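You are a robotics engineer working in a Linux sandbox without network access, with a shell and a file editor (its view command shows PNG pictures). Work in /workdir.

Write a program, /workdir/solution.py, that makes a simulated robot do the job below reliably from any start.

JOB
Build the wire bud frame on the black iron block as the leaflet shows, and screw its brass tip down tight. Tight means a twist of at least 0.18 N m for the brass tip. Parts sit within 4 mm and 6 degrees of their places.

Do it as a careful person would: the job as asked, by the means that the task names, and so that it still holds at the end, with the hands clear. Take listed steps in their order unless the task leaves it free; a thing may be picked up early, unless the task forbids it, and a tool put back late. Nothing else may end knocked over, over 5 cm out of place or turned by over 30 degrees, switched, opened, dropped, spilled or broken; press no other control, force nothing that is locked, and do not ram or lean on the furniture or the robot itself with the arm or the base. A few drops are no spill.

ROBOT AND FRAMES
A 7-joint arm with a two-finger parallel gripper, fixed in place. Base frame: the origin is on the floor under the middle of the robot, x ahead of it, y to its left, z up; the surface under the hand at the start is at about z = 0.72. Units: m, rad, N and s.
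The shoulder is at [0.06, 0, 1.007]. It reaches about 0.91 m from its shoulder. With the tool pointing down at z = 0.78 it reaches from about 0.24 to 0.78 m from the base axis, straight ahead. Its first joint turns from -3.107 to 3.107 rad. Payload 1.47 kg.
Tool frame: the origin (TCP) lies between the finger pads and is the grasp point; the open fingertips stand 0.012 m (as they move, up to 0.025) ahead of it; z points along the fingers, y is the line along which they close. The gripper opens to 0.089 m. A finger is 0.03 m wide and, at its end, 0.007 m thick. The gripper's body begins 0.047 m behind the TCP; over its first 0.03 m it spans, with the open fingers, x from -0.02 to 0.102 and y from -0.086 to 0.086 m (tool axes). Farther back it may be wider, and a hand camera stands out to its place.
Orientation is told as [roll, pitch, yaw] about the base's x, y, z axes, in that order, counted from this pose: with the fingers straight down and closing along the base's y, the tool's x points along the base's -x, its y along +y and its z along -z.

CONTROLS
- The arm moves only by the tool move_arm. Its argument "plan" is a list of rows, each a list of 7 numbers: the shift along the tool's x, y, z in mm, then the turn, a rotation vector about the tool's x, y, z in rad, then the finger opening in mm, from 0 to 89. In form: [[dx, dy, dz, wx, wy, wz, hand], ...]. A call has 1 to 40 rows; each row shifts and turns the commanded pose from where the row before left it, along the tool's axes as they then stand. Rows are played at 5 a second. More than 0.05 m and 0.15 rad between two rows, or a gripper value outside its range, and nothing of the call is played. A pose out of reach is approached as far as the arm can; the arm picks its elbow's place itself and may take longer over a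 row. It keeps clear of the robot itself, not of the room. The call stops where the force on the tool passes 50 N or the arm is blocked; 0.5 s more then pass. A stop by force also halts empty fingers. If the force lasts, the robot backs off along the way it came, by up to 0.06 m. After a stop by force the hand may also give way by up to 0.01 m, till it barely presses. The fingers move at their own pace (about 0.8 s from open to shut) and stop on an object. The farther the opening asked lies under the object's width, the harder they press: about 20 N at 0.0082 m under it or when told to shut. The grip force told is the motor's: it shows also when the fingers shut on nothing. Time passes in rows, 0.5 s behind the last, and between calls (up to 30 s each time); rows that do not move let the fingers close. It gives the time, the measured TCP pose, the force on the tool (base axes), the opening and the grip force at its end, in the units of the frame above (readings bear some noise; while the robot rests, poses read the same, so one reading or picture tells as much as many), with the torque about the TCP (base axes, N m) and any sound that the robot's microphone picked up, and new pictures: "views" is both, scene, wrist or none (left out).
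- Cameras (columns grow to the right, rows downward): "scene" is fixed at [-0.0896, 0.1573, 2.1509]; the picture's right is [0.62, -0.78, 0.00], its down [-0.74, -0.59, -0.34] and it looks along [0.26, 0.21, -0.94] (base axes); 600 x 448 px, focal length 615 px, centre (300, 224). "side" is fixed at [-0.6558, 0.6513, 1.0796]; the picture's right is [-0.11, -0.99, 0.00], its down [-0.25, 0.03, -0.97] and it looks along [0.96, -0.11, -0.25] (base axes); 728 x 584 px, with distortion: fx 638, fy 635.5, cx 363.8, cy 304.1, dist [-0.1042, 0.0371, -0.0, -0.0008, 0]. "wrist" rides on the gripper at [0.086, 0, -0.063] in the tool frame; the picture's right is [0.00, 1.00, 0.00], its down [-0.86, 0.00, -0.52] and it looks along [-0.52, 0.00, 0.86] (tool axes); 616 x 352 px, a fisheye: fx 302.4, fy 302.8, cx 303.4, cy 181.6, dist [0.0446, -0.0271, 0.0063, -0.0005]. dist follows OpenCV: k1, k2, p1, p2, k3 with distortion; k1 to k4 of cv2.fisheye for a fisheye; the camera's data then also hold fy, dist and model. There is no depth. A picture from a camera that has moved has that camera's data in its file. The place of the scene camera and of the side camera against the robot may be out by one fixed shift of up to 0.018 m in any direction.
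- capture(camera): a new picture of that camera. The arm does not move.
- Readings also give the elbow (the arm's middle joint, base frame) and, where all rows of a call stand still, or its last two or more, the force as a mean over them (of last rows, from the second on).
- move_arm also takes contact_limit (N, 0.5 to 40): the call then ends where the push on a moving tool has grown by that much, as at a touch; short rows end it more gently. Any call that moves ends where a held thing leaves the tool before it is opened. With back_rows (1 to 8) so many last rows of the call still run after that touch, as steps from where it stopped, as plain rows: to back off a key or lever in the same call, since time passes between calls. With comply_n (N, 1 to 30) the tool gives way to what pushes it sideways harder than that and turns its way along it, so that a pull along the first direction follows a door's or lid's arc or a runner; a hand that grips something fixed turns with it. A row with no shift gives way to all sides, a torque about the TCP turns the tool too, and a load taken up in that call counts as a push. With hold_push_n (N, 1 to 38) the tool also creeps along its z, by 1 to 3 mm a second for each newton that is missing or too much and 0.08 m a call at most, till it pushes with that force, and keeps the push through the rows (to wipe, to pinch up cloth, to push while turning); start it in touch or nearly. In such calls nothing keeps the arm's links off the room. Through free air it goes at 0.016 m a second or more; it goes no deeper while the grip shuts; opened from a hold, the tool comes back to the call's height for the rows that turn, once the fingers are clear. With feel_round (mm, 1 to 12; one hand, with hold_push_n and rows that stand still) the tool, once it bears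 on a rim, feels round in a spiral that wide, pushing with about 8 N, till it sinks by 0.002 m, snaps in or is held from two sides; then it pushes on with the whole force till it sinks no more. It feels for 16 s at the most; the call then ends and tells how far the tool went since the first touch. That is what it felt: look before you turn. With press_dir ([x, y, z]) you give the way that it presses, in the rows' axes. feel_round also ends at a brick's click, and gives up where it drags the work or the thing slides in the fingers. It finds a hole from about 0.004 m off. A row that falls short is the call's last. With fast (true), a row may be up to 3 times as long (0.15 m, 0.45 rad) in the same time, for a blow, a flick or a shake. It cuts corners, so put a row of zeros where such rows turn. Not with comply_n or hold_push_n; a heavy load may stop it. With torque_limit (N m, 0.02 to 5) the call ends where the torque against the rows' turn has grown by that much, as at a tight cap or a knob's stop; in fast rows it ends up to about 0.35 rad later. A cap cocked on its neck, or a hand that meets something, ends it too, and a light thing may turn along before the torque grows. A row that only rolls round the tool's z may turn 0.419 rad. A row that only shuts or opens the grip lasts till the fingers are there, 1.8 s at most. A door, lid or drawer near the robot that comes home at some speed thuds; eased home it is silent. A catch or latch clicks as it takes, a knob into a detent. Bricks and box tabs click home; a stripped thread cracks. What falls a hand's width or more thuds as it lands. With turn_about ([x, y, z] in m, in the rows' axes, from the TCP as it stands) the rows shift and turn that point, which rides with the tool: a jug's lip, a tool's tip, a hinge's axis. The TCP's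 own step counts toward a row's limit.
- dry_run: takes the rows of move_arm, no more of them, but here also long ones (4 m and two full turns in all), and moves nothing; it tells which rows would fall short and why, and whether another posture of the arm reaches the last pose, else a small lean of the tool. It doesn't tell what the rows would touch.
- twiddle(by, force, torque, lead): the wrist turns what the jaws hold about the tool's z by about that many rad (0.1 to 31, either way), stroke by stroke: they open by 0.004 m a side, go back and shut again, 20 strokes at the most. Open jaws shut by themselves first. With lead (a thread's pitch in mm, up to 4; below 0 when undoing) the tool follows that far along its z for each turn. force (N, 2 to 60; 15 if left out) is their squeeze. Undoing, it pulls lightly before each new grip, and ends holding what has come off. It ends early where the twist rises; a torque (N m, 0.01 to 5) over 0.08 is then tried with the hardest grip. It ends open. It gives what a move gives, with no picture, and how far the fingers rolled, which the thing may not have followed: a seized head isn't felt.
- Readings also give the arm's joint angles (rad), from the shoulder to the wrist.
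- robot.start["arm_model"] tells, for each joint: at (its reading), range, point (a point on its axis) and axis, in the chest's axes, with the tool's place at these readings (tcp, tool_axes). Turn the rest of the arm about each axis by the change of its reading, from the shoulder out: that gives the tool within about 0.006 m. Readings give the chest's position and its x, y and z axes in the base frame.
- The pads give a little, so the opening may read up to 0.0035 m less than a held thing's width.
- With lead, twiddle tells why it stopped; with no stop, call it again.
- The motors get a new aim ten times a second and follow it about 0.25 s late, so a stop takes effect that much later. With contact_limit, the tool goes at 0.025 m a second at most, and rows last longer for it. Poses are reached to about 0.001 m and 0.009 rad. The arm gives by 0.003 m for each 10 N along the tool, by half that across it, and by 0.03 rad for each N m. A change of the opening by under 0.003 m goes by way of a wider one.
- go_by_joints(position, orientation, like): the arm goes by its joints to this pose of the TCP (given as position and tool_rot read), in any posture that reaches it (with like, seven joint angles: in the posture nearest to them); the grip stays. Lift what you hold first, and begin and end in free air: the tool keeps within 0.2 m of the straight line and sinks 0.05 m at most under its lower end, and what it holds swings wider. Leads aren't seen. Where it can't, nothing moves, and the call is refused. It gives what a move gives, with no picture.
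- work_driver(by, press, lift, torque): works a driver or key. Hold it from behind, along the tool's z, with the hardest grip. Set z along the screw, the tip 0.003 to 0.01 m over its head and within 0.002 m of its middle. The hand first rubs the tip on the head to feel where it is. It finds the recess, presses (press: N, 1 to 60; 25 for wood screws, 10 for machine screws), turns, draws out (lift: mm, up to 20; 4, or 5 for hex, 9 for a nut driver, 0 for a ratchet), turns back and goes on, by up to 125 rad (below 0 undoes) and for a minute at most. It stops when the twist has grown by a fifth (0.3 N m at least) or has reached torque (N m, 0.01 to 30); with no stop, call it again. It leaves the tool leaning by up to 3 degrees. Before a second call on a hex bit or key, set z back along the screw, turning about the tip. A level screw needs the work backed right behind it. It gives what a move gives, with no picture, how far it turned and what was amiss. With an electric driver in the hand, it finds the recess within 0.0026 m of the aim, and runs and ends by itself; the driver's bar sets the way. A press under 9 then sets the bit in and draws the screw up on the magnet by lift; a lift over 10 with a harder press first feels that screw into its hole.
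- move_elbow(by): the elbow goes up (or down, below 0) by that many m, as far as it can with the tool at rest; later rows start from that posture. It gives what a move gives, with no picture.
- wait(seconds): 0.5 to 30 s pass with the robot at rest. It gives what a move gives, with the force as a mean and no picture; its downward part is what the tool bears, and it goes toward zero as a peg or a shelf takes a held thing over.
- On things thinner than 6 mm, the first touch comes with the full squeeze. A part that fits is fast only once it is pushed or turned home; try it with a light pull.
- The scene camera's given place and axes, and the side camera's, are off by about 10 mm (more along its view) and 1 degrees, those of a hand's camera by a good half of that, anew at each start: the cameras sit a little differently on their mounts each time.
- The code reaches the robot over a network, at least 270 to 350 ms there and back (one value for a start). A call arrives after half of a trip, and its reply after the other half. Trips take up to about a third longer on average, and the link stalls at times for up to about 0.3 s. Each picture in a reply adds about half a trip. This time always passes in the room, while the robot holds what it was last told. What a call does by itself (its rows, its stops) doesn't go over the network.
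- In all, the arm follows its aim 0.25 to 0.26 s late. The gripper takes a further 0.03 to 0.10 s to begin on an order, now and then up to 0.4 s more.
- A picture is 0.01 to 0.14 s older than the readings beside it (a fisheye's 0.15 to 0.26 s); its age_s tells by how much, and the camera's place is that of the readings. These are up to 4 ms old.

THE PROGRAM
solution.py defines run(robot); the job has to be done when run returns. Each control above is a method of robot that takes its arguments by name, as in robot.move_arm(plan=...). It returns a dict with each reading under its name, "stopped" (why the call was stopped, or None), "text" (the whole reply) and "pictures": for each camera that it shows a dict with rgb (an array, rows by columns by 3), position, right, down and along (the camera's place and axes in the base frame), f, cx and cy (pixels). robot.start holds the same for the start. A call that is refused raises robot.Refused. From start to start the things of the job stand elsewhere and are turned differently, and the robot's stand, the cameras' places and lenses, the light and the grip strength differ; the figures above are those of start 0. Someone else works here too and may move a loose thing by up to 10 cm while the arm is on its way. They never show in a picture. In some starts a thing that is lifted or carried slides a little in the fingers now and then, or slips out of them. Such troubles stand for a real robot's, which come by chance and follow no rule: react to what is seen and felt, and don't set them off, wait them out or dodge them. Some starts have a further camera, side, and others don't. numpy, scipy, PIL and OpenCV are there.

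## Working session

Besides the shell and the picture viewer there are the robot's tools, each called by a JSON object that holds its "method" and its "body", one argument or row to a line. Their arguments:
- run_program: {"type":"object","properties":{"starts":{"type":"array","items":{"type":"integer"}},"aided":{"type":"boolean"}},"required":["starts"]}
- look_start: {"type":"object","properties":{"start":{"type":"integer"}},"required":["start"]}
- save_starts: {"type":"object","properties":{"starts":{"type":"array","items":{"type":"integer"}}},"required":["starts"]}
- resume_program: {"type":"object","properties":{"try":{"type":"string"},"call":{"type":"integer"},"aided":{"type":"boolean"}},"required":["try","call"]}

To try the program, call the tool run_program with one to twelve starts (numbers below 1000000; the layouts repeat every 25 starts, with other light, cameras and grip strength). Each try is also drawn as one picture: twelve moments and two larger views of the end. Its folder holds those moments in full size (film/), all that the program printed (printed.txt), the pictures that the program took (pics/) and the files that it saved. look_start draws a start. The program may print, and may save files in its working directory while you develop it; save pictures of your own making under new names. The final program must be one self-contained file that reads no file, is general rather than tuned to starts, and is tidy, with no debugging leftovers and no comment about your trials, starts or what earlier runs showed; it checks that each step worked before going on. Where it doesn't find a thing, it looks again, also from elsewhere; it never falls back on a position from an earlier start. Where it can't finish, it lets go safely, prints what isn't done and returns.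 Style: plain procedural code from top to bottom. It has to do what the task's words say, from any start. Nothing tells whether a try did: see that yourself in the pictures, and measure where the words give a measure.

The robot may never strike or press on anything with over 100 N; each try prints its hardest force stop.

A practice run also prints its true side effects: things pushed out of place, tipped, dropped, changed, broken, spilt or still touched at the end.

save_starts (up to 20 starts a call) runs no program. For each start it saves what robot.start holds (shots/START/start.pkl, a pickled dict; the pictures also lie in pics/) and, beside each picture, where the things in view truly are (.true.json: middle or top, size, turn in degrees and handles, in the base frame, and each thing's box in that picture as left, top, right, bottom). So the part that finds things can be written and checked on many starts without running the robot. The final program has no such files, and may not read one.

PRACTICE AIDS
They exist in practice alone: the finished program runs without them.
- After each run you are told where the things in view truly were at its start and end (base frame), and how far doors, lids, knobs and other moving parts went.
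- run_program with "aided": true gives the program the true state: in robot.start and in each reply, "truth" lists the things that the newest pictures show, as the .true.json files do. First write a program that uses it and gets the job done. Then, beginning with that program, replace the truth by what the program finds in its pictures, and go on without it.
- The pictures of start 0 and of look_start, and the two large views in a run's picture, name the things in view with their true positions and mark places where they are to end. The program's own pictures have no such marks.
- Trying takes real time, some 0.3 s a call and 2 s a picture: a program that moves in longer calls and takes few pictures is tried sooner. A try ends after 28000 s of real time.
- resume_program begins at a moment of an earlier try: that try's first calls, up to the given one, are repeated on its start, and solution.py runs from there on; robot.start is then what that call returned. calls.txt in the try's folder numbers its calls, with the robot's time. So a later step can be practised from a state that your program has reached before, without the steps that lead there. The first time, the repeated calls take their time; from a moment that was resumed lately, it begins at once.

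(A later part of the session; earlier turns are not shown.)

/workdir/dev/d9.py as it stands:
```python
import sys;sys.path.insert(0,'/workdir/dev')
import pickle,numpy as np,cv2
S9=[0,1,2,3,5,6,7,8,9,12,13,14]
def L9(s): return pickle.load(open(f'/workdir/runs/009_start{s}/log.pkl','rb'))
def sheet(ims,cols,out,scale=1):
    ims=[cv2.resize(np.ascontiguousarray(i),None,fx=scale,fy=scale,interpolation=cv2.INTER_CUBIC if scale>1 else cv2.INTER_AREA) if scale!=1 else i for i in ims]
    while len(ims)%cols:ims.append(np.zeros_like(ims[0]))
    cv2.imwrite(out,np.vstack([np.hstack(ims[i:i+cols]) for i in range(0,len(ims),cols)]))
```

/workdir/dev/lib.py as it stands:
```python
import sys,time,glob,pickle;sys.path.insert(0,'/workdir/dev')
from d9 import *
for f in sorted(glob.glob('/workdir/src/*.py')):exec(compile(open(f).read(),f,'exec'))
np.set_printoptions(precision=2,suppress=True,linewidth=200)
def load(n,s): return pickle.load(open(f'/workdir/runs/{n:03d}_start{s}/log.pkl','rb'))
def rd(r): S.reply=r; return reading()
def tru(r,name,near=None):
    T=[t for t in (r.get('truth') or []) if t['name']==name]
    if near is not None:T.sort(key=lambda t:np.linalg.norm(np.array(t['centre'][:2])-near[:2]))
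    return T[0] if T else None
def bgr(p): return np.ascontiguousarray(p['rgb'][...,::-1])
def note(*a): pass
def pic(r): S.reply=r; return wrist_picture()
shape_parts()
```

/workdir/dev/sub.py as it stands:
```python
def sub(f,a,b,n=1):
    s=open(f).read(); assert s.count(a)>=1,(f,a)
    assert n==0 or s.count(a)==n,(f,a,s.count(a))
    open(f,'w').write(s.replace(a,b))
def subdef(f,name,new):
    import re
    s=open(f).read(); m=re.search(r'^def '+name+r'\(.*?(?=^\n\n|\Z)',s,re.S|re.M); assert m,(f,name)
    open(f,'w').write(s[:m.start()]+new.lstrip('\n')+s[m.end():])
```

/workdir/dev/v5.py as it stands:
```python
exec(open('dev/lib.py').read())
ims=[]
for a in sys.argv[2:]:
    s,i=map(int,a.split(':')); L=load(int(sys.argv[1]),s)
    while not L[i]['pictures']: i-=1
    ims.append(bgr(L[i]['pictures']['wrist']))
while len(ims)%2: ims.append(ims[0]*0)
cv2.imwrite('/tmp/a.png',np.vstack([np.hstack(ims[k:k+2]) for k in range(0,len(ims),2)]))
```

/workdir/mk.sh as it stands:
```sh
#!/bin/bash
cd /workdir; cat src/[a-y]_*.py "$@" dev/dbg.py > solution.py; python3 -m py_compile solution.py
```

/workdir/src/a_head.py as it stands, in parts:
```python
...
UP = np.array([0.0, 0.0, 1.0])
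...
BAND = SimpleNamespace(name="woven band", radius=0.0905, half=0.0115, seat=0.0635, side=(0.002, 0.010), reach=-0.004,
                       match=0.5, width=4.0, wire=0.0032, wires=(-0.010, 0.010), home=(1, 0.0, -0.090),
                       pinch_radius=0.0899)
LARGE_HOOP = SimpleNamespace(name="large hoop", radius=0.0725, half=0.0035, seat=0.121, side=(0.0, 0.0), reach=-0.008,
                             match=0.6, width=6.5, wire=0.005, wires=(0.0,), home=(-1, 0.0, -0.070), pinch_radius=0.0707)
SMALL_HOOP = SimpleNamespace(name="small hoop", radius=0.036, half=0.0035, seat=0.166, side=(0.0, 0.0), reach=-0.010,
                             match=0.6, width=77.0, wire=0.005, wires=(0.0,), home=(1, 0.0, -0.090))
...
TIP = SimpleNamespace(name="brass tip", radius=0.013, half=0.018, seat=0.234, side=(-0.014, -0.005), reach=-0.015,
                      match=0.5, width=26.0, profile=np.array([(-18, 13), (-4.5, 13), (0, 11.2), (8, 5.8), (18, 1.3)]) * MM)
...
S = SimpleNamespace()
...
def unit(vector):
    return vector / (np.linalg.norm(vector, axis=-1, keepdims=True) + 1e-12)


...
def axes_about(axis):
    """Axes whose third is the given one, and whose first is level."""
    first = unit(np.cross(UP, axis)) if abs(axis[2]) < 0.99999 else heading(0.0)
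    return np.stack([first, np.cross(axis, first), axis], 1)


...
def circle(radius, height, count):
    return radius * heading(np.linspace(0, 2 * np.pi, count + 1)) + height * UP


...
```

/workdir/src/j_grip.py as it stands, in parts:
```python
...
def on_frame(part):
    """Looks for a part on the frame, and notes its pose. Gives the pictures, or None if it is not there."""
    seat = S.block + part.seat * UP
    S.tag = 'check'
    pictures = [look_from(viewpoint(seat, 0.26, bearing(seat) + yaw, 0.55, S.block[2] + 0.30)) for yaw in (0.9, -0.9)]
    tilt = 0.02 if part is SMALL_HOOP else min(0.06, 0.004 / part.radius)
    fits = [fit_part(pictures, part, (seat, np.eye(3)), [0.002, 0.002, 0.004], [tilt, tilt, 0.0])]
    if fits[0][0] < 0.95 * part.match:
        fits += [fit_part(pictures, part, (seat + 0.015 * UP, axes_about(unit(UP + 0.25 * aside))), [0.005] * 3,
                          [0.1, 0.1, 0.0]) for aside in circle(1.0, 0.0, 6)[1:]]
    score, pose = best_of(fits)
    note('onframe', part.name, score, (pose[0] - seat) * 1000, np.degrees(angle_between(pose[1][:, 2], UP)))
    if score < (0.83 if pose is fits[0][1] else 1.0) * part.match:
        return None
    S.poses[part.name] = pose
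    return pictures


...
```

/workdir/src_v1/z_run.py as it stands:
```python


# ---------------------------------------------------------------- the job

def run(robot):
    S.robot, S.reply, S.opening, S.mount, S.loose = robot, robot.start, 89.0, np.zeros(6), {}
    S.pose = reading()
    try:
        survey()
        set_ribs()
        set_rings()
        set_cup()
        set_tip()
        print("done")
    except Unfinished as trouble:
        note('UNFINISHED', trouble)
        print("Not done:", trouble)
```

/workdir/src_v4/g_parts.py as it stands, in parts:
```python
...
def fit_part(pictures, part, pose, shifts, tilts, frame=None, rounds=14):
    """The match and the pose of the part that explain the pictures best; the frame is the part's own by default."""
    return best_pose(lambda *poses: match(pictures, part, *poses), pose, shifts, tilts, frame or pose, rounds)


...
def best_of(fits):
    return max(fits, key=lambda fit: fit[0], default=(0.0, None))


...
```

```bash
cd /workdir && grep -h -E "onframe woven" runs/02[3-9]_*/notes.txt runs/034_*/notes.txt | awk '{print $5}' | sort -n | tr '\n' ' '; echo; cat src/g_parts.py | sed -n 1,120p; python3 dev/v5.py 34 207:175 207:176 | tail -2
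```

```text
0.431 0.456 0.471 0.477 0.489 0.490 0.491 0.502 0.504 0.504 0.504 0.508 0.510 0.513 0.513 0.517 0.518 0.519 0.521 0.521 0.522 0.523 0.523 0.524 0.525 0.527 0.530 0.530 0.531 0.533 0.537 0.537 0.539 0.548 0.552 0.557 0.565 0.567 0.569 0.575 0.576 0.584 0.600 


# ---------------------------------------------------------------- seeing loose parts

def spokes(axes, count):
    """Unit vectors all round each of several axes."""
    first = unit(np.cross(axes, [0.59, 0.47, 0.66]))
    angles = np.arange(count)[:, None] * 2 * np.pi / count
    return first[:, None] * np.cos(angles) + np.cross(axes, first)[:, None] * np.sin(angles)


def circle_edges(picture, centres, axes, radius, count):
    """Points round several circles, and the directions that lead across each circle in the picture."""
    outward = spokes(axes, count)
    points = centres[:, None] + radius * outward
    return points, unit(np.cross(np.cross(axes[:, None], outward), points - camera(picture)[0]))


def silhouette(picture, centres, axes, profile):
    """Points on the outline of a round solid in several poses, with outward directions and weights."""
    outward = spokes(unit(centres - camera(picture)[0]), 20)
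    along = (outward * axes[:, None]).sum(-1, keepdims=True)
    across = outward - along * axes[:, None]
    extent = along * profile[:, 0] + np.linalg.norm(across, axis=-1, keepdims=True) * profile[:, 1]
    farthest = profile[extent.argmax(-1)]
    corners = centres[:, None] + farthest[..., :1] * axes[:, None] + farthest[..., 1:] * unit(across)
    sides = np.roll(corners, -1, 1) - corners
    normals = unit(outward + np.roll(outward, -1, 1))
    lengths = np.abs((sides * unit(np.roll(outward, -1, 1) - outward)).sum(-1))
    points = np.concatenate([corners + sides * share for share in (0.17, 0.5, 0.83)], 1)
    return points, np.tile(normals, (1, 3, 1)), np.tile(lengths / lengths.sum(1, keepdims=True), 3) / 3


def pixel_size(picture, centres):
    return np.linalg.norm(centres.mean(0) - camera(picture)[0]) / picture["f"]


def step_across(picture, points, across):
    """How clearly the colour changes across an outline, from 0 to 1 at each of its points."""
    change = sample(picture, points + across, "tone") - sample(picture, points - across, "tone")
    return np.nan_to_num(np.tanh(np.linalg.norm(change, axis=-1) / 2.0), nan=0.2)


def greyness(tone):
    return ramp(tone[..., 2] / (tone.max(-1) + 0.01), 0.72, 0.85)


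def wire_strength(left, wire, right):
    """How clearly a grey wire stands out from the colours on both sides of it, from 0 to 1; NaN where hidden."""
    contrast = np.minimum(np.linalg.norm(wire - left, axis=-1), np.linalg.norm(wire - right, axis=-1))
    return np.tanh(contrast / 2.5) * greyness(wire)


def wire_match(picture, part, centres, axes):
    """How well a ring in each of these poses follows wires in the picture."""
    points = placed(centres, axes, part.points)
    across = unit(np.cross(placed(0 * centres, axes, part.directions), points - camera(picture)[0]))
    pixels = project(picture, points)
    width = project(picture, points + part.wire * across) - pixels
    clear = 0.7 * width + 1.2 * unit(width)
    left, one, other, right = (look_up(picture, pixels + offset, "tone")
                               for offset in (-clear, -0.2 * width, 0.2 * width, clear))
    return np.nan_to_num(wire_strength(left, (one + other) / 2, right), nan=0.3).mean(1)


def cup_match(picture, centres, axes):
    """How well the cup in each of these poses explains the picture: its hole, its even top, its outline."""
    pixel = pixel_size(picture, centres)
    tops = centres + CUP.half * axes
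    hole, rim = (circle_edges(picture, tops, axes, radius, 24) for radius in (0.0047, CUP.profile[-1, 1]))
    outline, outward, weights = silhouette(picture, centres, axes, CUP.profile)
    inner, outer = (np.nan_to_num(sample(picture, tops[:, None] + radius * spokes(axes, 16), "tone"))
                    for radius in (0.010, 0.016))
    uneven = np.minimum(outer.std(1), 0.5 + 1.5 * np.abs(outer - inner).mean(1))
    even = ramp(uneven.max(-1), 1.6, 0.6) * greyness(outer.mean(1))
    edges = (0.35 * step_across(picture, hole[0], hole[1] * 1.3 * pixel).mean(1)
             + 0.4 * step_across(picture, rim[0], rim[1] * 1.5 * pixel).mean(1)
             + 0.25 * (step_across(picture, outline, outward * 1.5 * pixel) * weights).sum(1))
    return edges * (0.5 + 0.5 * even)


def tip_match(picture, centres, axes):
    """How well the tip's outline in each of these poses parts brass from what is not brass."""
    pixel = pixel_size(picture, centres)
    outline, outward, weights = silhouette(picture, centres, axes, TIP.profile)
    inside, outside = (np.nan_to_num(sample(picture, outline + outward * way * (1.5 * pixel + 0.001), "yellow"))
                       for way in (-1, 1))
    edge = step_across(picture, outline, outward * 1.3 * pixel)
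    return (ramp(inside, 0.4, 0.6) * np.tanh((inside - outside) / 0.2) * (0.3 + 0.7 * edge) * weights).sum(1)


def match(pictures, part, centres, axes):
    if part is RIB:
        return rib_match(pictures, centres, axes)
    if part is CUP or part is TIP:
        solid_match = cup_match if part is CUP else tip_match
        return np.mean([solid_match(picture, centres, axes[..., 2]) for picture in pictures], 0)
    return np.mean([wire_match(picture, part, centres, axes) for picture in pictures], 0)


def best_pose(rating, pose, shifts, tilts, frame, rounds):
    """Searches round a pose, so far along and about the axes of the frame, for the best rating and its pose."""
    random = np.random.default_rng(0)

    def poses(trials):
        steps = np.clip(trials, -3, 3) * np.r_[shifts, tilts]
        centres, axes = swung(pose, frame[0], steps[:, 3:] @ frame[1].T)
        return centres + steps[:, :3] @ frame[1].T, axes

    mean, scatter, best = np.zeros(6), np.eye(6), np.zeros((1, 6))
    for count in [600] + [160] * rounds:
        trials = np.vstack([best, random.multivariate_normal(mean, scatter, count)])
        leaders = trials[np.argsort(0.002 * (trials ** 2).sum(1) - rating(*poses(trials)))[:20]]
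        weights = np.linspace(2, 0.1, 20) / 21
        scatter = 0.25 * scatter + 0.75 * np.cov(leaders.T, aweights=weights)
        mean, best = weights @ leaders, leaders[:1]
    centres, axes = poses(best)
    return float(rating(centres, axes)[0]), (centres[0], axes[0])
```

View /tmp/a.png

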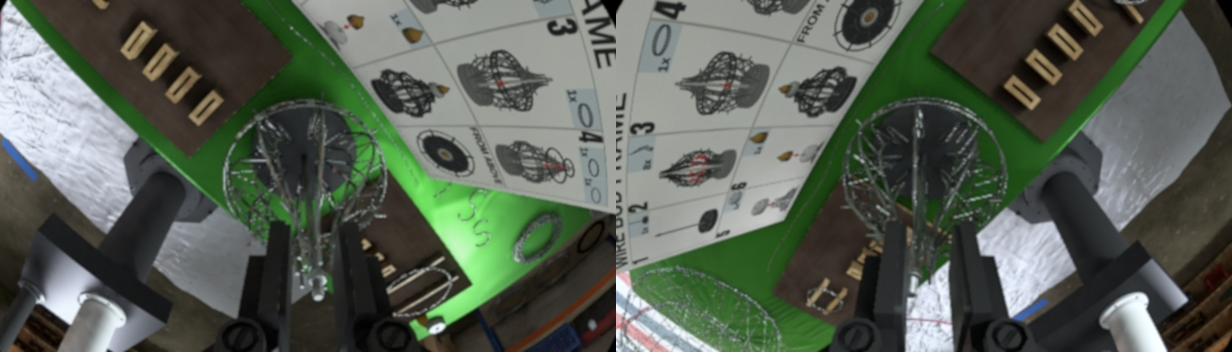

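```bash
cd /workdir && cat > dev/w12.py <<'E'
exec(open('dev/lib.py').read())
for s in range(200,212):
    L=load(34,s)
    ov=[i for i,r in enumerate(L) if r['tag']=='over' and r.get('pictures')]
    ck=[i for i,r in enumerate(L) if r['tag']=='check' and r.get('pictures')]
    vars(S).update(L[ck[0]]['state'])
    out=[]
    for idx,parts in (([ov[-1],ov[-3]],[BAND]),(ck[:2],[BAND,LARGE_HOOP,SMALL_HOOP,TIP])):
        P=[]
        for i in idx:
            S.opening=L[i]['state']['opening']; P.append(pic(L[i]))
        for part in parts:
            seat=S.block+part.seat*UP
            tilt = 0.02 if part is SMALL_HOOP else min(0.06, 0.004 / part.radius)
            out.append(fit_part(P, part, (seat, np.eye(3)), [0.002, 0.002, 0.004], [tilt, tilt, 0.0])[0])
    print(s,np.array(out))
E
python3 dev/w12.py
```

```text
200 [0.19 0.55 0.35 0.35 0.1 ]
201 [0.18 0.56 0.36 0.31 0.  ]
202 [0.21 0.52 0.35 0.33 0.  ]
203 [0.21 0.54 0.38 0.35 0.01]
204 [0.16 0.51 0.32 0.31 0.  ]
205 [0.19 0.48 0.36 0.33 0.  ]
206 [0.18 0.51 0.34 0.33 0.  ]
207 [0.2  0.46 0.32 0.33 0.  ]
208 [0.21 0.54 0.32 0.31 0.01]
209 [0.17 0.52 0.34 0.32 0.  ]
210 [0.18 0.53 0.36 0.3  0.  ]
211 [0.18 0.57 0.37 0.34 0.  ]
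```

```bash
cd /workdir && python3 - <<'E'
exec(open('dev/sub.py').read())
sub('src/j_grip.py','''    fits = [fit_part(pictures, part, (seat, np.eye(3)), [0.002, 0.002, 0.004], [tilt, tilt, 0.0])]
    if fits[0][0] < 0.95 * part.match:
        fits += [fit_part(pictures, part, (seat + 0.015 * UP, axes_about(unit(UP + 0.25 * aside))), [0.005] * 3,
                          [0.1, 0.1, 0.0]) for aside in circle(1.0, 0.0, 6)[1:]]
    score, pose = best_of(fits)
''','''    score, pose = fit_part(pictures, part, (seat, np.eye(3)), [0.002, 0.002, 0.004], [tilt, tilt, 0.0])
    if score < 0.95 * part.match:
        askew = best_of(fit_part(pictures, part, (seat + 0.015 * UP, axes_about(unit(UP + 0.25 * aside))), [0.005] * 3,
                                 [0.1, 0.1, 0.0]) for aside in circle(1.0, 0.0, 6)[1:])
        if askew[0] > max(part.match, score + 0.05):
            score, pose = askew
''')
sub('src/j_grip.py',"if score < (0.83 if pose is fits[0][1] else 1.0) * part.match:","if score < (0.68 if part is BAND else 0.83) * part.match:")
E
cat > dev/sc.sh <<'E'
#!/bin/bash
# lowest scores per kind of note
cd /workdir; F=$(for r in "$@"; do ls runs/${r}_*/notes.txt; done)
for k in stereo hover held onframe search; do for p in "woven band" "large hoop" "small hoop" "crown cup" "brass tip"; do
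v=$(grep -h "] $k $p" $F | awk '{print $5}' | sort -n); [ -n "$v" ] && echo "$k $p: n=$(echo "$v"|wc -l) low $(echo "$v"|head -6|tr '\n' ' ') med $(echo "$v"|sed -n "$(( ($(echo "$v"|wc -l)+1)/2 ))p")"; done; done
echo look $(grep -h "] look" $F | awk '{print $NF}' | sort -n | head -8)
echo prong $(grep -h "] prong" $F | awk '{print $NF}' | sort -n | head -8)
echo board $(grep -h "] board" $F | awk '{print $NF}' | sort -n | head -8)
echo mount $(grep -h "] mount" $F | awk '{print $3"/"$4}' | sort -n | head -12)
echo leaflet $(grep -h "] leaflet" $F | awk '{print $3}' | sort -n | head -8)
E
chmod +x dev/sc.sh; dev/sc.sh 034
```

```text
stereo woven band: n=12 low 0.569 0.627 0.646 0.682 0.684 0.686  med 0.686
stereo large hoop: n=12 low 0.788 0.844 0.852 0.856 0.863 0.869  med 0.869
stereo small hoop: n=12 low 0.794 0.798 0.799 0.803 0.808 0.811  med 0.811
stereo crown cup: n=27 low 0.000 0.265 0.871 0.876 0.894 0.900  med 0.946
stereo brass tip: n=33 low 0.658 0.671 0.674 0.697 0.706 0.709  med 0.803
hover woven band: n=24 low 0.6433667 0.69353485 0.6997155 0.7035994 0.7123226 0.7125822  med 0.744563
hover large hoop: n=24 low 0.71631646 0.7432754 0.76849645 0.77490354 0.7899893 0.8073133  med 0.83881485
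hover small hoop: n=24 low 0.8345157 0.8404968 0.84438527 0.8532952 0.85367614 0.8560738  med 0.8696695
hover crown cup: n=26 low 0.766 0.790 0.814 0.819 0.829 0.830  med 0.874
hover brass tip: n=42 low 0.582 0.612 0.614 0.614 0.619 0.625  med 0.696
held woven band: n=25 low 0.465 0.477 0.483 0.491 0.493 0.502  med 0.519
held large hoop: n=24 low 0.580 0.638 0.647 0.656 0.657 0.658  med 0.701
held small hoop: n=24 low 0.494 0.501 0.507 0.532 0.546 0.556  med 0.580
held crown cup: n=33 low 0.483 0.530 0.591 0.605 0.617 0.623  med 0.743
onframe woven band: n=18 low 0.431 0.456 0.477 0.508 0.513 0.523  med 0.530
onframe large hoop: n=21 low 0.647 0.648 0.652 0.658 0.663 0.663  med 0.680
onframe small hoop: n=12 low 0.609 0.635 0.639 0.643 0.656 0.666  med 0.666
onframe brass tip: n=12 low 0.640 0.792 0.797 0.799 0.800 0.805  med 0.805
search crown cup: n=17 low 0.427 0.436 0.454 0.577 0.667 0.846  med 0.947
search brass tip: n=13 low 0.000 0.577 0.717 0.739 0.755 0.807  med 0.813
look 0.810 0.810 0.830 0.880 0.883 0.891 0.914 0.929
prong 0.709 0.728 0.747 0.762 0.767 0.773 0.807 0.811
board 120 121 122 123 124 125 126 127
mount 51/0.175 52/0.120 53/0.274 55/0.133 56/0.132 56/0.166 57/0.108 57/0.142 58/0.114 58/0.127 58/0.137 58/0.147
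leaflet 0.50669503 0.7586303 0.76390445 0.81519634 0.8334739 0.83974427 0.84242153 0.8691083
```

```bash
cd /workdir && grep -h "] stereo woven" runs/0[12][0-9]_*/notes.txt runs/03*/notes.txt | awk '{print $5}' | sort -n | tr '\n' ' ' | cut -c1-700; echo;  grep -h "] search woven" runs/0*/notes.txt | awk '{print $5}' | sort -n | tr '\n' ' ' | cut -c1-500; echo; grep -h "stereo crown" runs/034_*/notes.txt | awk '$5<0.5' ; grep -c "putdown" runs/034_*/notes.txt | tr '\n' ' ' | sed 's/runs.034_start//g; s/.notes.txt//g'; grep -h "] look" runs/034_*/notes.txt | awk '$NF<0.9'
```

```text
0.342 0.395 0.569 0.596 0.600 0.617 0.621 0.627 0.629 0.634 0.641 0.641 0.646 0.648 0.648 0.649 0.650 0.654 0.659 0.674 0.677 0.681 0.682 0.684 0.684 0.686 0.688 0.688 0.690 0.691 0.692 0.695 0.696 0.698 0.698 0.701 0.702 0.705 0.705 0.708 0.709 0.710 0.711 0.713 0.713 0.716 0.720 0.727 0.739 0.763 

0.180 0.215 0.226 0.230 0.248 0.263 0.264 0.278 0.279 0.309 0.310 0.320 0.341 0.358 0.404 0.454 0.642 0.663 0.669 0.741 0.765 0.779 0.780 0.795 

[126|327] stereo crown cup 0.000 [472.38 490.96 735.79] None None
[133|342] stereo crown cup 0.265 [619.03 -78.47 734.05] [579.   -32.25 733.31] [0.15 0.03 0.99]
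200:1 201:3 202:1 203:0 204:0 205:0 206:2 207:1 208:1 209:0 210:0 211:0 [134|314] look [-5.5  -1.71  0.  ] 0.810
[131|334] look [-0.13  0.25  0.  ] 0.880
[96|244] look [ 0.39 -0.01  0.  ] 0.891
[108|254] look [0.64 0.63 0.  ] 0.830
[111|259] look [0.79 0.49 0.  ] 0.883
[140|333] look [ 1.25 -0.17  0.  ] 0.810
```

```bash
cd /workdir && ./mk.sh src/z_run.py && cat > dev/ev.sh <<'E'
#!/bin/bash
cd /workdir; grep -E "LOST|MISSED|UNFIN|Traceback|Error|make room|drag|hinge " runs/$1_*/notes.txt | sed "s/runs.$1_start//; s/.notes.txt//" | cut -c1-${2:-150}
E
chmod +x dev/ev.sh
```

```text
(no output)
```

{"method": "run_program", "body": {
  "starts": [212,213,214,215,216,217,218,219,220,221,222,223]
}}

```text
start 212: the program ran to its end; ended at 801 s after 297 calls; force stops 0; side effects: none; picture: runs/035_start212/film.png
truly, at the start (base frame, m): iron block middle [0.572, 0.298, 0.848], turned -143.0 degrees; wire rib middle [0.417, 0.383, 0.846], turned 44.0 degrees; wire rib middle [0.387, 0.413, 0.846], turned 44.0 degrees; wire rib middle [0.358, 0.443, 0.846], turned 44.0 degrees; wire rib middle [0.329, 0.473, 0.846], turned 44.0 degrees; wire rib middle [0.628, 0.179, 0.846], turned 45.0 degrees; wire rib middle [0.658, 0.149, 0.846], turned 45.0 degrees; wire rib middle [0.688, 0.12, 0.846], turned 45.0 degrees; wire rib middle [0.717, 0.09, 0.846], turned 45.0 degrees; woven wire band middle [0.252, 0.563, 0.74], turned -46.0 degrees; large twisted hoop middle [0.805, 0.013, 0.744], turned -45.0 degrees; small twisted hoop middle [0.252, 0.563, 0.744], turned -46.0 degrees; crown cup middle [0.573, 0.071, 0.735], turned -4.0 degrees; brass tip middle [0.907, -0.136, 0.738], turned 64.0 degrees; parts board middle [0.749, 0.07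, 0.733], turned -45.0 degrees
truly, at the end (base frame, m): iron block middle [0.572, 0.298, 0.848], turned -143.0 degrees; wire rib middle [0.616, 0.33, 0.843], turned 37.0 degrees; wire rib middle [0.58, 0.352, 0.843], turned 82.0 degrees; wire rib middle [0.539, 0.342, 0.843], turned 127.0 degrees; wire rib middle [0.518, 0.308, 0.843], turned 172.0 degrees; wire rib middle [0.627, 0.292, 0.843], turned -8.0 degrees; wire rib middle [0.604, 0.253, 0.843], turned -53.0 degrees; wire rib middle [0.564, 0.243, 0.843], turned -98.0 degrees; wire rib middle [0.526, 0.266, 0.843], turned -143.0 degrees; woven wire band middle [0.572, 0.298, 0.813], turned -49.0 degrees; large twisted hoop middle [0.572, 0.298, 0.871], turned -32.0 degrees; small twisted hoop middle [0.571, 0.297, 0.916], turned -47.0 degrees; crown cup middle [0.572, 0.297, 0.955], turned 31.0 degrees; brass tip middle [0.362, 0.467, 0.748], turned -84.0 degrees; parts board middle [0.315, 0.499, 0.733], turned -46.0 degrees; long piece of binding wire middle [0.54, 0.462, 0.721]
Stopped: the brass tip lies where the hand cannot take it. Not done: brass tip.

start 213: the program ran to its end; ended at 857 s after 282 calls; force stops 0; side effects: none; picture: runs/035_start213/film.png
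truly, at the start (base frame, m): iron block middle [0.698, -0.005, 0.848], turned -90.0 degrees; wire rib middle [0.649, 0.165, 0.846], turned 0.0 degrees; wire rib middle [0.649, 0.207, 0.846], turned 0.0 degrees; wire rib middle [0.649, 0.249, 0.846], turned 0.0 degrees; wire rib middle [0.649, 0.291, 0.846], turned 0.0 degrees; wire rib middle [0.671, -0.118, 0.846], turned 0.0 degrees; wire rib middle [0.671, -0.16, 0.846], turned 0.0 degrees; wire rib middle [0.671, -0.202, 0.846], turned 0.0 degrees; wire rib middle [0.671, -0.244, 0.846], turned 0.0 degrees; woven wire band middle [0.658, 0.409, 0.74], turned -90.0 degrees; large twisted hoop middle [0.679, -0.36, 0.744], turned -90.0 degrees; small twisted hoop middle [0.658, 0.409, 0.744], turned -90.0 degrees; crown cup middle [0.772, -0.214, 0.74], turned 102.0 degrees; brass tip middle [0.564, -0.352, 0.738], turned 146.0 degrees; parts board middle [0.679, -0.28, 0.733], turned -90.0 degrees
truly, at the end (base frame, m): iron block middle [0.698, -0.004, 0.848], turned -90.0 degrees; wire rib middle [0.753, -0.005, 0.843], turned 0.0 degrees; wire rib middle [0.737, 0.035, 0.843], turned 45.0 degrees; wire rib middle [0.698, 0.051, 0.843], turned 90.0 degrees; wire rib middle [0.661, 0.036, 0.843], turned 135.0 degrees; wire rib middle [0.736, -0.044, 0.843], turned -45.0 degrees; wire rib middle [0.698, -0.059, 0.843], turned -90.0 degrees; wire rib middle [0.66, -0.044, 0.843], turned -135.0 degrees; wire rib middle [0.643, -0.007, 0.843], turned 180.0 degrees; woven wire band middle [0.698, -0.005, 0.813], turned -112.0 degrees; large twisted hoop middle [0.698, -0.005, 0.871], turned -104.0 degrees; small twisted hoop middle [0.697, -0.005, 0.916], turned -129.0 degrees; crown cup middle [0.697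, -0.005, 0.955], turned 104.0 degrees; brass tip middle [0.698, -0.004, 0.984], turned 73.0 degrees; leaflet middle [0.937, 0.05, 0.853], turned -89.0 degrees
truly, parts that move: straight wire end tip turns from 0 (shut) to 178 (open) degrees: -0 at the start, -0 to -0 on the way, -0 at the end
The frame is built and its tip is tight.

start 214: the program ran to its end; ended at 999 s after 314 calls; force stops 0; side effects: none; picture: runs/035_start214/film.png
truly, at the start (base frame, m): iron block middle [0.53, -0.089, 0.848], turned -17.0 degrees; wire rib middle [0.518, 0.062, 0.846], turned 0.0 degrees; wire rib middle [0.517, 0.104, 0.846], turned 0.0 degrees; wire rib middle [0.517, 0.146, 0.846], turned 0.0 degrees; wire rib middle [0.517, 0.188, 0.846], turned 0.0 degrees; wire rib middle [0.52, -0.219, 0.846], turned -1.0 degrees; wire rib middle [0.519, -0.261, 0.846], turned -1.0 degrees; wire rib middle [0.519, -0.303, 0.846], turned -1.0 degrees; wire rib middle [0.518, -0.345, 0.846], turned -1.0 degrees; woven wire band middle [0.525, 0.306, 0.74], turned -90.0 degrees; large twisted hoop middle [0.525, -0.462, 0.744], turned -91.0 degrees; small twisted hoop middle [0.525, 0.306, 0.744], turned -90.0 degrees; crown cup middle [0.462, -0.632, 0.731], turned 21.0 degrees; brass tip middle [0.603, -0.667, 0.738], turned -93.0 degrees; parts board middle [0.525, 0.216, 0.733], turned -90.0 degrees; long piece of binding wire middle [0.659, 0.045, 0.721]
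truly, at the end (base frame, m): iron block middle [0.53, -0.089, 0.848], turned -17.0 degrees; wire rib middle [0.579, -0.064, 0.843], turned 28.0 degrees; wire rib middle [0.545, -0.036, 0.843], turned 73.0 degrees; wire rib middle [0.506, -0.039, 0.843], turned 118.0 degrees; wire rib middle [0.477, -0.073, 0.843], turned 164.0 degrees; wire rib middle [0.583, -0.105, 0.843], turned -17.0 degrees; wire rib middle [0.555, -0.138, 0.843], turned -62.0 degrees; wire rib middle [0.513, -0.141, 0.843], turned -107.0 degrees; wire rib middle [0.482, -0.116, 0.843], turned -152.0 degrees; woven wire band middle [0.529, -0.09, 0.813], turned -108.0 degrees; large twisted hoop middle [0.531, -0.087, 0.871], turned -69.0 degrees; small twisted hoop middle [0.529, -0.088, 0.916], turned -145.0 degrees; crown cup middle [0.53, -0.088, 0.955], turned 15.0 degrees; brass tip middle [0.53, -0.089, 0.984], turned 138.0 degrees; leaflet middle [0.785, -0.004, 0.853], turned -96.0 degrees
truly, parts that move: straight wire end turns from 0 (shut) to 178 (open) degrees: -0 at the start, -0 to -0 on the way, -0 at the end
The frame is built and its tip is tight.

start 215: the program ran to its end; ended at 932 s after 289 calls; force stops 0; side effects: none; picture: runs/035_start215/film.png
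truly, at the start (base frame, m): iron block middle [0.487, -0.402, 0.848], turned -132.0 degrees; wire rib middle [0.588, -0.295, 0.846], turned -41.0 degrees; wire rib middle [0.615, -0.263, 0.846], turned -41.0 degrees; wire rib middle [0.643, -0.231, 0.846], turned -41.0 degrees; wire rib middle [0.67, -0.199, 0.846], turned -41.0 degrees; wire rib middle [0.398, -0.482, 0.846], turned -44.0 degrees; wire rib middle [0.369, -0.513, 0.846], turned -44.0 degrees; wire rib middle [0.34, -0.543, 0.846], turned -44.0 degrees; wire rib middle [0.31, -0.573, 0.846], turned -44.0 degrees; woven wire band middle [0.753, -0.115, 0.74], turned -131.0 degrees; large twisted hoop middle [0.236, -0.663, 0.744], turned -134.0 degrees; small twisted hoop middle [0.753, -0.115, 0.744], turned -131.0 degrees; crown cup middle [0.425, -0.58, 0.74], turned -130.0 degrees; brass tip middle [0.092, -0.773, 0.738], turned 124.0 degrees
truly, at the end (base frame, m): iron block middle [0.487, -0.402, 0.848], turned -132.0 degrees; wire rib middle [0.528, -0.439, 0.843], turned -43.0 degrees; wire rib middle [0.542, -0.4, 0.843], turned 2.0 degrees; wire rib middle [0.524, -0.361, 0.843], turned 47.0 degrees; wire rib middle [0.488, -0.347, 0.843], turned 93.0 degrees; wire rib middle [0.49, -0.457, 0.843], turned -88.0 degrees; wire rib middle [0.45, -0.442, 0.843], turned -133.0 degrees; wire rib middle [0.432, -0.405, 0.843], turned -178.0 degrees; wire rib middle [0.448, -0.363, 0.843], turned 138.0 degrees; woven wire band middle [0.488, -0.403, 0.813], turned -154.0 degrees; large twisted hoop middle [0.489, -0.401, 0.871], turned -103.0 degrees; small twisted hoop middle [0.487, -0.401, 0.916], turned -168.0 degrees; crown cup middle [0.488, -0.402, 0.955], turned -128.0 degrees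; brass tip middle [0.487, -0.402, 0.984], turned -20.0 degrees; leaflet middle [0.723, -0.546, 0.853], turned -130.0 degrees
truly, parts that move: straight wire end tip turns from 0 (shut) to 178 (open) degrees: -0 at the start, -0 to -0 on the way, -0 at the end
The frame is built and its tip is tight.

start 216: the program ran to its end; ended at 863 s after 267 calls; force stops 0; side effects: none; picture: runs/035_start216/film.png
truly, at the start (base frame, m): iron block middle [0.483, 0.448, 0.848], turned -42.0 degrees; wire rib middle [0.347, 0.509, 0.846], turned 41.0 degrees; wire rib middle [0.319, 0.541, 0.846], turned 41.0 degrees; wire rib middle [0.291, 0.572, 0.846], turned 41.0 degrees; wire rib middle [0.264, 0.604, 0.846], turned 41.0 degrees; wire rib middle [0.56, 0.312, 0.846], turned 44.0 degrees; wire rib middle [0.59, 0.282, 0.846], turned 44.0 degrees; wire rib middle [0.619, 0.252, 0.846], turned 44.0 degrees; wire rib middle [0.648, 0.222, 0.846], turned 44.0 degrees; woven wire band middle [0.192, 0.698, 0.74], turned -49.0 degrees; large twisted hoop middle [0.735, 0.144, 0.744], turned -46.0 degrees; small twisted hoop middle [0.192, 0.698, 0.744], turned -49.0 degrees; crown cup middle [0.662, 0.381, 0.737], turned -172.0 degrees; brass tip middle [0.856, -0.007, 0.738], turned 77.0 degrees; parts board middle [0.251, 0.63, 0.733], turned -49.0 degrees
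truly, at the end (base frame, m): iron block middle [0.483, 0.448, 0.848], turned -42.0 degrees; wire rib middle [0.519, 0.489, 0.843], turned 48.0 degrees; wire rib middle [0.483, 0.503, 0.843], turned 93.0 degrees; wire rib middle [0.442, 0.485, 0.843], turned 138.0 degrees; wire rib middle [0.428, 0.448, 0.843], turned -177.0 degrees; wire rib middle [0.538, 0.453, 0.843], turned 3.0 degrees; wire rib middle [0.522, 0.41, 0.843], turned -42.0 degrees; wire rib middle [0.486, 0.393, 0.843], turned -87.0 degrees; wire rib middle [0.445, 0.408, 0.843], turned -132.0 degrees; woven wire band middle [0.483, 0.45, 0.813], turned -66.0 degrees; large twisted hoop middle [0.483, 0.45, 0.871], turned -8.0 degrees; small twisted hoop middle [0.483, 0.448, 0.916], turned -37.0 degrees; crown cup middle [0.482, 0.448, 0.955], turned 179.0 degrees; brass tip middle [0.483, 0.448, 0.984], turned -105.0 degrees; leaflet middle [0.613, 0.662, 0.853], turned -50.0 degrees
truly, parts that move: straight wire end tip turns from 0 (shut) to 178 (open) degrees: -0 at the start, -0 to -0 on the way, -0 at the end
The frame is built and its tip is tight.

start 217: the program ran to its end; ended at 852 s after 262 calls; force stops 0; side effects: none; picture: runs/035_start217/film.png
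truly, at the start (base frame, m): iron block middle [0.592, 0.025, 0.848], turned -93.0 degrees; wire rib middle [0.576, 0.161, 0.846], turned 5.0 degrees; wire rib middle [0.573, 0.202, 0.846], turned 5.0 degrees; wire rib middle [0.569, 0.244, 0.846], turned 5.0 degrees; wire rib middle [0.566, 0.286, 0.846], turned 5.0 degrees; wire rib middle [0.578, -0.126, 0.846], turned -1.0 degrees; wire rib middle [0.578, -0.168, 0.846], turned -1.0 degrees; wire rib middle [0.577, -0.21, 0.846], turned -1.0 degrees; wire rib middle [0.577, -0.252, 0.846], turned -1.0 degrees; woven wire band middle [0.565, 0.404, 0.74], turned -85.0 degrees; large twisted hoop middle [0.583, -0.369, 0.744], turned -91.0 degrees; small twisted hoop middle [0.565, 0.404, 0.744], turned -85.0 degrees; crown cup middle [0.51, -0.494, 0.736], turned -102.0 degrees; brass tip middle [0.673, -0.191, 0.747], turned -12.0 degrees; parts board middle [0.572, 0.314, 0.733], turned -85.0 degrees
truly, at the end (base frame, m): iron block middle [0.592, 0.025, 0.848], turned -93.0 degrees; wire rib middle [0.633, 0.062, 0.843], turned 42.0 degrees; wire rib middle [0.595, 0.08, 0.843], turned 87.0 degrees; wire rib middle [0.556, 0.067, 0.843], turned 132.0 degrees; wire rib middle [0.537, 0.027, 0.843], turned 178.0 degrees; wire rib middle [0.647, 0.024, 0.843], turned -3.0 degrees; wire rib middle [0.629, -0.016, 0.843], turned -48.0 degrees; wire rib middle [0.589, -0.03, 0.843], turned -93.0 degrees; wire rib middle [0.552, -0.013, 0.843], turned -138.0 degrees; woven wire band middle [0.592, 0.024, 0.813], turned -114.0 degrees; large twisted hoop middle [0.593, 0.025, 0.871], turned -63.0 degrees; small twisted hoop middle [0.592, 0.025, 0.916], turned -128.0 degrees; crown cup middle [0.592, 0.024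, 0.955], turned -75.0 degrees; brass tip middle [0.592, 0.025, 0.984], turned 80.0 degrees; leaflet middle [0.861, 0.065, 0.853], turned -82.0 degrees
truly, parts that move: straight wire end tip turns from 0 (shut) to 178 (open) degrees: -0 at the start, -0 to -0 on the way, -0 at the end
The frame is built and its tip is tight.

start 218: the program ran to its end; ended at 848 s after 265 calls; force stops 0; side effects: none; picture: runs/035_start218/film.png
truly, at the start (base frame, m): iron block middle [0.34, 0.49, 0.848], turned -51.0 degrees; wire rib middle [0.207, 0.592, 0.846], turned 43.0 degrees; wire rib middle [0.178, 0.623, 0.846], turned 43.0 degrees; wire rib middle [0.149, 0.653, 0.846], turned 43.0 degrees; wire rib middle [0.121, 0.684, 0.846], turned 43.0 degrees; wire rib middle [0.416, 0.391, 0.846], turned 45.0 degrees; wire rib middle [0.446, 0.362, 0.846], turned 45.0 degrees; wire rib middle [0.476, 0.332, 0.846], turned 45.0 degrees; wire rib middle [0.505, 0.302, 0.846], turned 45.0 degrees; woven wire band middle [0.046, 0.775, 0.74], turned -47.0 degrees; large twisted hoop middle [0.593, 0.225, 0.744], turned -45.0 degrees; small twisted hoop middle [0.046, 0.775, 0.744], turned -47.0 degrees; crown cup middle [0.724, 0.135, 0.731], turned -128.0 degrees; brass tip middle [0.443, 0.187, 0.738], turned -176.0 degrees
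truly, at the end (base frame, m): iron block middle [0.34, 0.49, 0.848], turned -51.0 degrees; wire rib middle [0.344, 0.544, 0.843], turned 84.0 degrees; wire rib middle [0.305, 0.532, 0.843], turned 129.0 degrees; wire rib middle [0.286, 0.498, 0.843], turned 174.0 degrees; wire rib middle [0.297, 0.455, 0.843], turned -140.0 degrees; wire rib middle [0.382, 0.525, 0.843], turned 39.0 degrees; wire rib middle [0.395, 0.484, 0.843], turned -5.0 degrees; wire rib middle [0.375, 0.447, 0.843], turned -51.0 degrees; wire rib middle [0.335, 0.435, 0.843], turned -96.0 degrees; woven wire band middle [0.339, 0.489, 0.813], turned -85.0 degrees; large twisted hoop middle [0.339, 0.491, 0.871], turned -17.0 degrees; small twisted hoop middle [0.34, 0.491, 0.916], turned -55.0 degrees; crown cup middle [0.34, 0.49, 0.955], turned -126.0 degrees; brass tip middle [0.34, 0.49, 0.984], turned -49.0 degrees; leaflet middle [0.452, 0.734, 0.853], turned -45.0 degrees
The frame is built and its tip is tight.

start 219: the program ran to its end; ended at 878 s after 274 calls; force stops 0; side effects: none; picture: runs/035_start219/film.png
truly, at the start (base frame, m): iron block middle [0.666, 0.063, 0.848], turned -97.0 degrees; wire rib middle [0.604, 0.225, 0.846], turned 0.0 degrees; wire rib middle [0.604, 0.267, 0.846], turned 0.0 degrees; wire rib middle [0.604, 0.309, 0.846], turned 0.0 degrees; wire rib middle [0.605, 0.351, 0.846], turned 0.0 degrees; wire rib middle [0.621, -0.068, 0.846], turned 0.0 degrees; wire rib middle [0.621, -0.11, 0.846], turned 0.0 degrees; wire rib middle [0.621, -0.152, 0.846], turned 0.0 degrees; wire rib middle [0.621, -0.194, 0.846], turned 0.0 degrees; woven wire band middle [0.613, 0.468, 0.74], turned -90.0 degrees; large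 twisted hoop middle [0.629, -0.31, 0.744], turned -90.0 degrees; small twisted hoop middle [0.613, 0.468, 0.744], turned -90.0 degrees; crown cup middle [0.74, -0.077, 0.737], turned -63.0 degrees; brass tip middle [0.5, -0.242, 0.738], turned 65.0 degrees; parts board middle [0.613, 0.378, 0.733], turned -90.0 degrees
truly, at the end (base frame, m): iron block middle [0.666, 0.064, 0.848], turned -97.0 degrees; wire rib middle [0.709, 0.097, 0.843], turned 38.0 degrees; wire rib middle [0.673, 0.118, 0.843], turned 83.0 degrees; wire rib middle [0.632, 0.107, 0.843], turned 128.0 degrees; wire rib middle [0.612, 0.073, 0.843], turned 173.0 degrees; wire rib middle [0.72, 0.057, 0.843], turned -7.0 degrees; wire rib middle [0.701, 0.022, 0.843], turned -52.0 degrees; wire rib middle [0.659, 0.009, 0.843], turned -97.0 degrees; wire rib middle [0.624, 0.028, 0.843], turned -142.0 degrees; woven wire band middle [0.665, 0.063, 0.813], turned -86.0 degrees; large twisted hoop middle [0.666, 0.064, 0.871], turned -65.0 degrees; small twisted hoop middle [0.665, 0.062, 0.916], turned -142.0 degrees; crown cup middle [0.665, 0.063, 0.955], turned -66.0 degrees; brass tip middle [0.666, 0.064, 0.984], turned -26.0 degrees; leaflet middle [0.909, 0.15, 0.853], turned -95.0 degrees
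truly, parts that move: straight wire end tip turns from 0 (shut) to 178 (open) degrees: -0 at the start, -0 to -0 on the way, -0 at the end
The frame is built and its tip is tight.

start 220: the program ran to its end; ended at 830 s after 251 calls; force stops 0; side effects: none; picture: runs/035_start220/film.png
truly, at the start (base frame, m): iron block middle [0.451, 0.387, 0.848], turned -40.0 degrees; wire rib middle [0.315, 0.492, 0.846], turned 48.0 degrees; wire rib middle [0.284, 0.52, 0.846], turned 48.0 degrees; wire rib middle [0.253, 0.548, 0.846], turned 48.0 degrees; wire rib middle [0.221, 0.576, 0.846], turned 48.0 degrees; wire rib middle [0.522, 0.285, 0.846], turned 45.0 degrees; wire rib middle [0.552, 0.255, 0.846], turned 45.0 degrees; wire rib middle [0.582, 0.226, 0.846], turned 45.0 degrees; wire rib middle [0.611, 0.196, 0.846], turned 45.0 degrees; woven wire band middle [0.139, 0.66, 0.74], turned -42.0 degrees; large twisted hoop middle [0.699, 0.119, 0.744], turned -45.0 degrees; small twisted hoop middle [0.139, 0.66, 0.744], turned -42.0 degrees; crown cup middle [0.845, 0.016, 0.731], turned 84.0 degrees; brass tip middle [0.742, -0.055, 0.738], turned -67.0 degrees; parts board middle [0.206, 0.6, 0.733], turned -42.0 degrees
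truly, at the end (base frame, m): iron block middle [0.451, 0.387, 0.848], turned -40.0 degrees; wire rib middle [0.486, 0.429, 0.843], turned 50.0 degrees; wire rib middle [0.446, 0.441, 0.843], turned 95.0 degrees; wire rib middle [0.409, 0.422, 0.843], turned 140.0 degrees; wire rib middle [0.396, 0.385, 0.843], turned -175.0 degrees; wire rib middle [0.506, 0.391, 0.843], turned 5.0 degrees; wire rib middle [0.493, 0.352, 0.843], turned -40.0 degrees; wire rib middle [0.458, 0.332, 0.843], turned -85.0 degrees; wire rib middle [0.416, 0.344, 0.843], turned -129.0 degrees; woven wire band middle [0.451, 0.387, 0.813], turned -61.0 degrees; large twisted hoop middle [0.45, 0.387, 0.871], turned -11.0 degrees; small twisted hoop middle [0.45, 0.386, 0.916], turned -31.0 degrees; crown cup middle [0.45, 0.387, 0.955], turned 89.0 degrees; brass tip middle [0.451, 0.387, 0.984], turned -178.0 degrees; leaflet middle [0.588, 0.608, 0.853], turned -37.0 degrees
truly, parts that move: straight wire end tip turns from 0 (shut) to 178 (open) degrees: -0 at the start, -0 to -0 on the way, -0 at the end
The frame is built and its tip is tight.

start 221: the program ran to its end; ended at 839 s after 278 calls; force stops 0; side effects: none; picture: runs/035_start221/film.png
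truly, at the start (base frame, m): iron block middle [0.562, -0.07, 0.848], turned -90.0 degrees; wire rib middle [0.521, 0.056, 0.846], turned 0.0 degrees; wire rib middle [0.521, 0.098, 0.846], turned 0.0 degrees; wire rib middle [0.521, 0.14, 0.846], turned 0.0 degrees; wire rib middle [0.521, 0.182, 0.846], turned 0.0 degrees; wire rib middle [0.518, -0.226, 0.846], turned 1.0 degrees; wire rib middle [0.519, -0.268, 0.846], turned 1.0 degrees; wire rib middle [0.519, -0.31, 0.846], turned 1.0 degrees; wire rib middle [0.52, -0.352, 0.846], turned 1.0 degrees; woven wire band middle [0.529, 0.3, 0.74], turned -90.0 degrees; large twisted hoop middle [0.529, -0.468, 0.744], turned -89.0 degrees; small twisted hoop middle [0.529, 0.3, 0.744], turned -90.0 degrees; crown cup middle [0.425, -0.188, 0.736], turned -133.0 degrees; brass tip middle [0.395, -0.465, 0.738], turned -174.0 degrees; long piece of binding wire middle [0.659, 0.045, 0.721]; leaflet middle [0.782, -0.05, 0.853], turned -90.0 degrees
truly, at the end (base frame, m): iron block middle [0.562, -0.07, 0.848], turned -90.0 degrees; wire rib middle [0.616, -0.067, 0.843], turned 0.0 degrees; wire rib middle [0.601, -0.031, 0.843], turned 45.0 degrees; wire rib middle [0.562, -0.015, 0.843], turned 90.0 degrees; wire rib middle [0.525, -0.029, 0.843], turned 135.0 degrees; wire rib middle [0.6, -0.109, 0.843], turned -45.0 degrees; wire rib middle [0.564, -0.125, 0.843], turned -90.0 degrees; wire rib middle [0.524, -0.111, 0.843], turned -135.0 degrees; wire rib middle [0.507, -0.068, 0.843], turned -180.0 degrees; woven wire band middle [0.563, -0.068, 0.813], turned -91.0 degrees; large twisted hoop middle [0.562, -0.068, 0.871], turned -59.0 degrees; small twisted hoop middle [0.562, -0.07, 0.916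], turned -128.0 degrees; crown cup middle [0.561, -0.07, 0.955], turned -135.0 degrees; brass tip middle [0.562, -0.07, 0.984], turned -39.0 degrees; leaflet middle [0.782, -0.05, 0.853], turned -90.0 degrees
The frame is built and its tip is tight.

start 222: the program ran to its end; ended at 859 s after 288 calls; force stops 0; side effects: none; picture: runs/035_start222/film.png
truly, at the start (base frame, m): iron block middle [0.572, 0.162, 0.848], turned -92.0 degrees; wire rib middle [0.522, 0.308, 0.846], turned -1.0 degrees; wire rib middle [0.523, 0.35, 0.846], turned -1.0 degrees; wire rib middle [0.524, 0.392, 0.846], turned -1.0 degrees; wire rib middle [0.525, 0.434, 0.846], turned -1.0 degrees; wire rib middle [0.508, 0.034, 0.846], turned 0.0 degrees; wire rib middle [0.508, -0.008, 0.846], turned 0.0 degrees; wire rib middle [0.509, -0.05, 0.846], turned 0.0 degrees; wire rib middle [0.509, -0.092, 0.846], turned 0.0 degrees; woven wire band middle [0.535, 0.551, 0.74], turned -91.0 degrees; large twisted hoop middle [0.517, -0.208, 0.744], turned -90.0 degrees; small twisted hoop middle [0.535, 0.551, 0.744], turned -91.0 degrees; crown cup middle [0.493, -0.383, 0.731], turned -77.0 degrees; brass tip middle [0.611, -0.015, 0.747], turned -164.0 degrees; parts board middle [0.533, 0.461, 0.733], turned -91.0 degrees; long piece of binding wire middle [0.659, 0.295, 0.721]
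truly, at the end (base frame, m): iron block middle [0.572, 0.162, 0.848], turned -92.0 degrees; wire rib middle [0.611, 0.2, 0.843], turned 44.0 degrees; wire rib middle [0.574, 0.217, 0.843], turned 88.0 degrees; wire rib middle [0.534, 0.203, 0.843], turned 133.0 degrees; wire rib middle [0.517, 0.167, 0.843], turned 178.0 degrees; wire rib middle [0.627, 0.161, 0.843], turned -1.0 degrees; wire rib middle [0.609, 0.122, 0.843], turned -47.0 degrees; wire rib middle [0.57, 0.107, 0.843], turned -92.0 degrees; wire rib middle [0.533, 0.123, 0.843], turned -136.0 degrees; woven wire band middle [0.572, 0.163, 0.813], turned -89.0 degrees; large twisted hoop middle [0.572, 0.163, 0.871], turned -59.0 degrees; small twisted hoop middle [0.571, 0.163, 0.916], turned -106.0 degrees; crown cup middle [0.571, 0.163, 0.955], turned -41.0 degrees; brass tip middle [0.572, 0.162, 0.984], turned -65.0 degrees; leaflet middle [0.8, 0.198, 0.853], turned -92.0 degrees
truly, parts that move: long hooked wire end middle turns from 0 (shut) to 178 (open) degrees: 0 at the start, 0 to 0 on the way, 0 at the end; long hooked wire end tip turns from 0 (shut) to 178 (open) degrees: 0 at the start, 0 to 0 on the way, 0 at the end
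The frame is built and its tip is tight.

start 223: the program ran to its end; ended at 878 s after 292 calls; force stops 0; side effects: none; picture: runs/035_start223/film.png
truly, at the start (base frame, m): iron block middle [0.34, 0.451, 0.848], turned -48.0 degrees; wire rib middle [0.204, 0.522, 0.846], turned 44.0 degrees; wire rib middle [0.175, 0.552, 0.846], turned 44.0 degrees; wire rib middle [0.145, 0.582, 0.846], turned 44.0 degrees; wire rib middle [0.116, 0.612, 0.846], turned 44.0 degrees; wire rib middle [0.416, 0.321, 0.846], turned 45.0 degrees; wire rib middle [0.446, 0.291, 0.846], turned 45.0 degrees; wire rib middle [0.476, 0.261, 0.846], turned 45.0 degrees; wire rib middle [0.505, 0.231, 0.846], turned 45.0 degrees; woven wire band middle [0.04, 0.702, 0.74], turned -46.0 degrees; large twisted hoop middle [0.593, 0.155, 0.744], turned -45.0 degrees; small twisted hoop middle [0.04, 0.702, 0.744], turned -46.0 degrees; crown cup middle [0.59, 0.322, 0.737], turned 135.0 degrees; brass tip middle [0.549, 0.028, 0.738], turned 124.0 degrees; parts board middle [0.537, 0.211, 0.733], turned -45.0 degrees; wire S-hook middle [0.7, 0.29, 0.722], turned 120.0 degrees
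truly, at the end (base frame, m): iron block middle [0.34, 0.451, 0.848], turned -49.0 degrees; wire rib middle [0.342, 0.506, 0.843], turned 86.0 degrees; wire rib middle [0.302, 0.491, 0.843], turned 131.0 degrees; wire rib middle [0.285, 0.457, 0.843], turned 177.0 degrees; wire rib middle [0.297, 0.416, 0.843], turned -139.0 degrees; wire rib middle [0.38, 0.489, 0.843], turned 41.0 degrees; wire rib middle [0.395, 0.448, 0.843], turned -4.0 degrees; wire rib middle [0.376, 0.409, 0.843], turned -48.0 degrees; wire rib middle [0.335, 0.396, 0.843], turned -94.0 degrees; woven wire band middle [0.338, 0.45, 0.813], turned -78.0 degrees; large twisted hoop middle [0.338, 0.45, 0.871], turned -16.0 degrees; small twisted hoop middle [0.339, 0.452, 0.916], turned -52.0 degrees; crown cup middle [0.34, 0.452, 0.955], turned 139.0 degrees; brass tip middle [0.34, 0.451, 0.984], turned 63.0 degrees; leaflet middle [0.469, 0.655, 0.853], turned -53.0 degrees
truly, parts that move: straight wire end tip turns from 0 (shut) to 178 (open) degrees: -0 at the start, -0 to -0 on the way, -0 at the end
The frame is built and its tip is tight.
```

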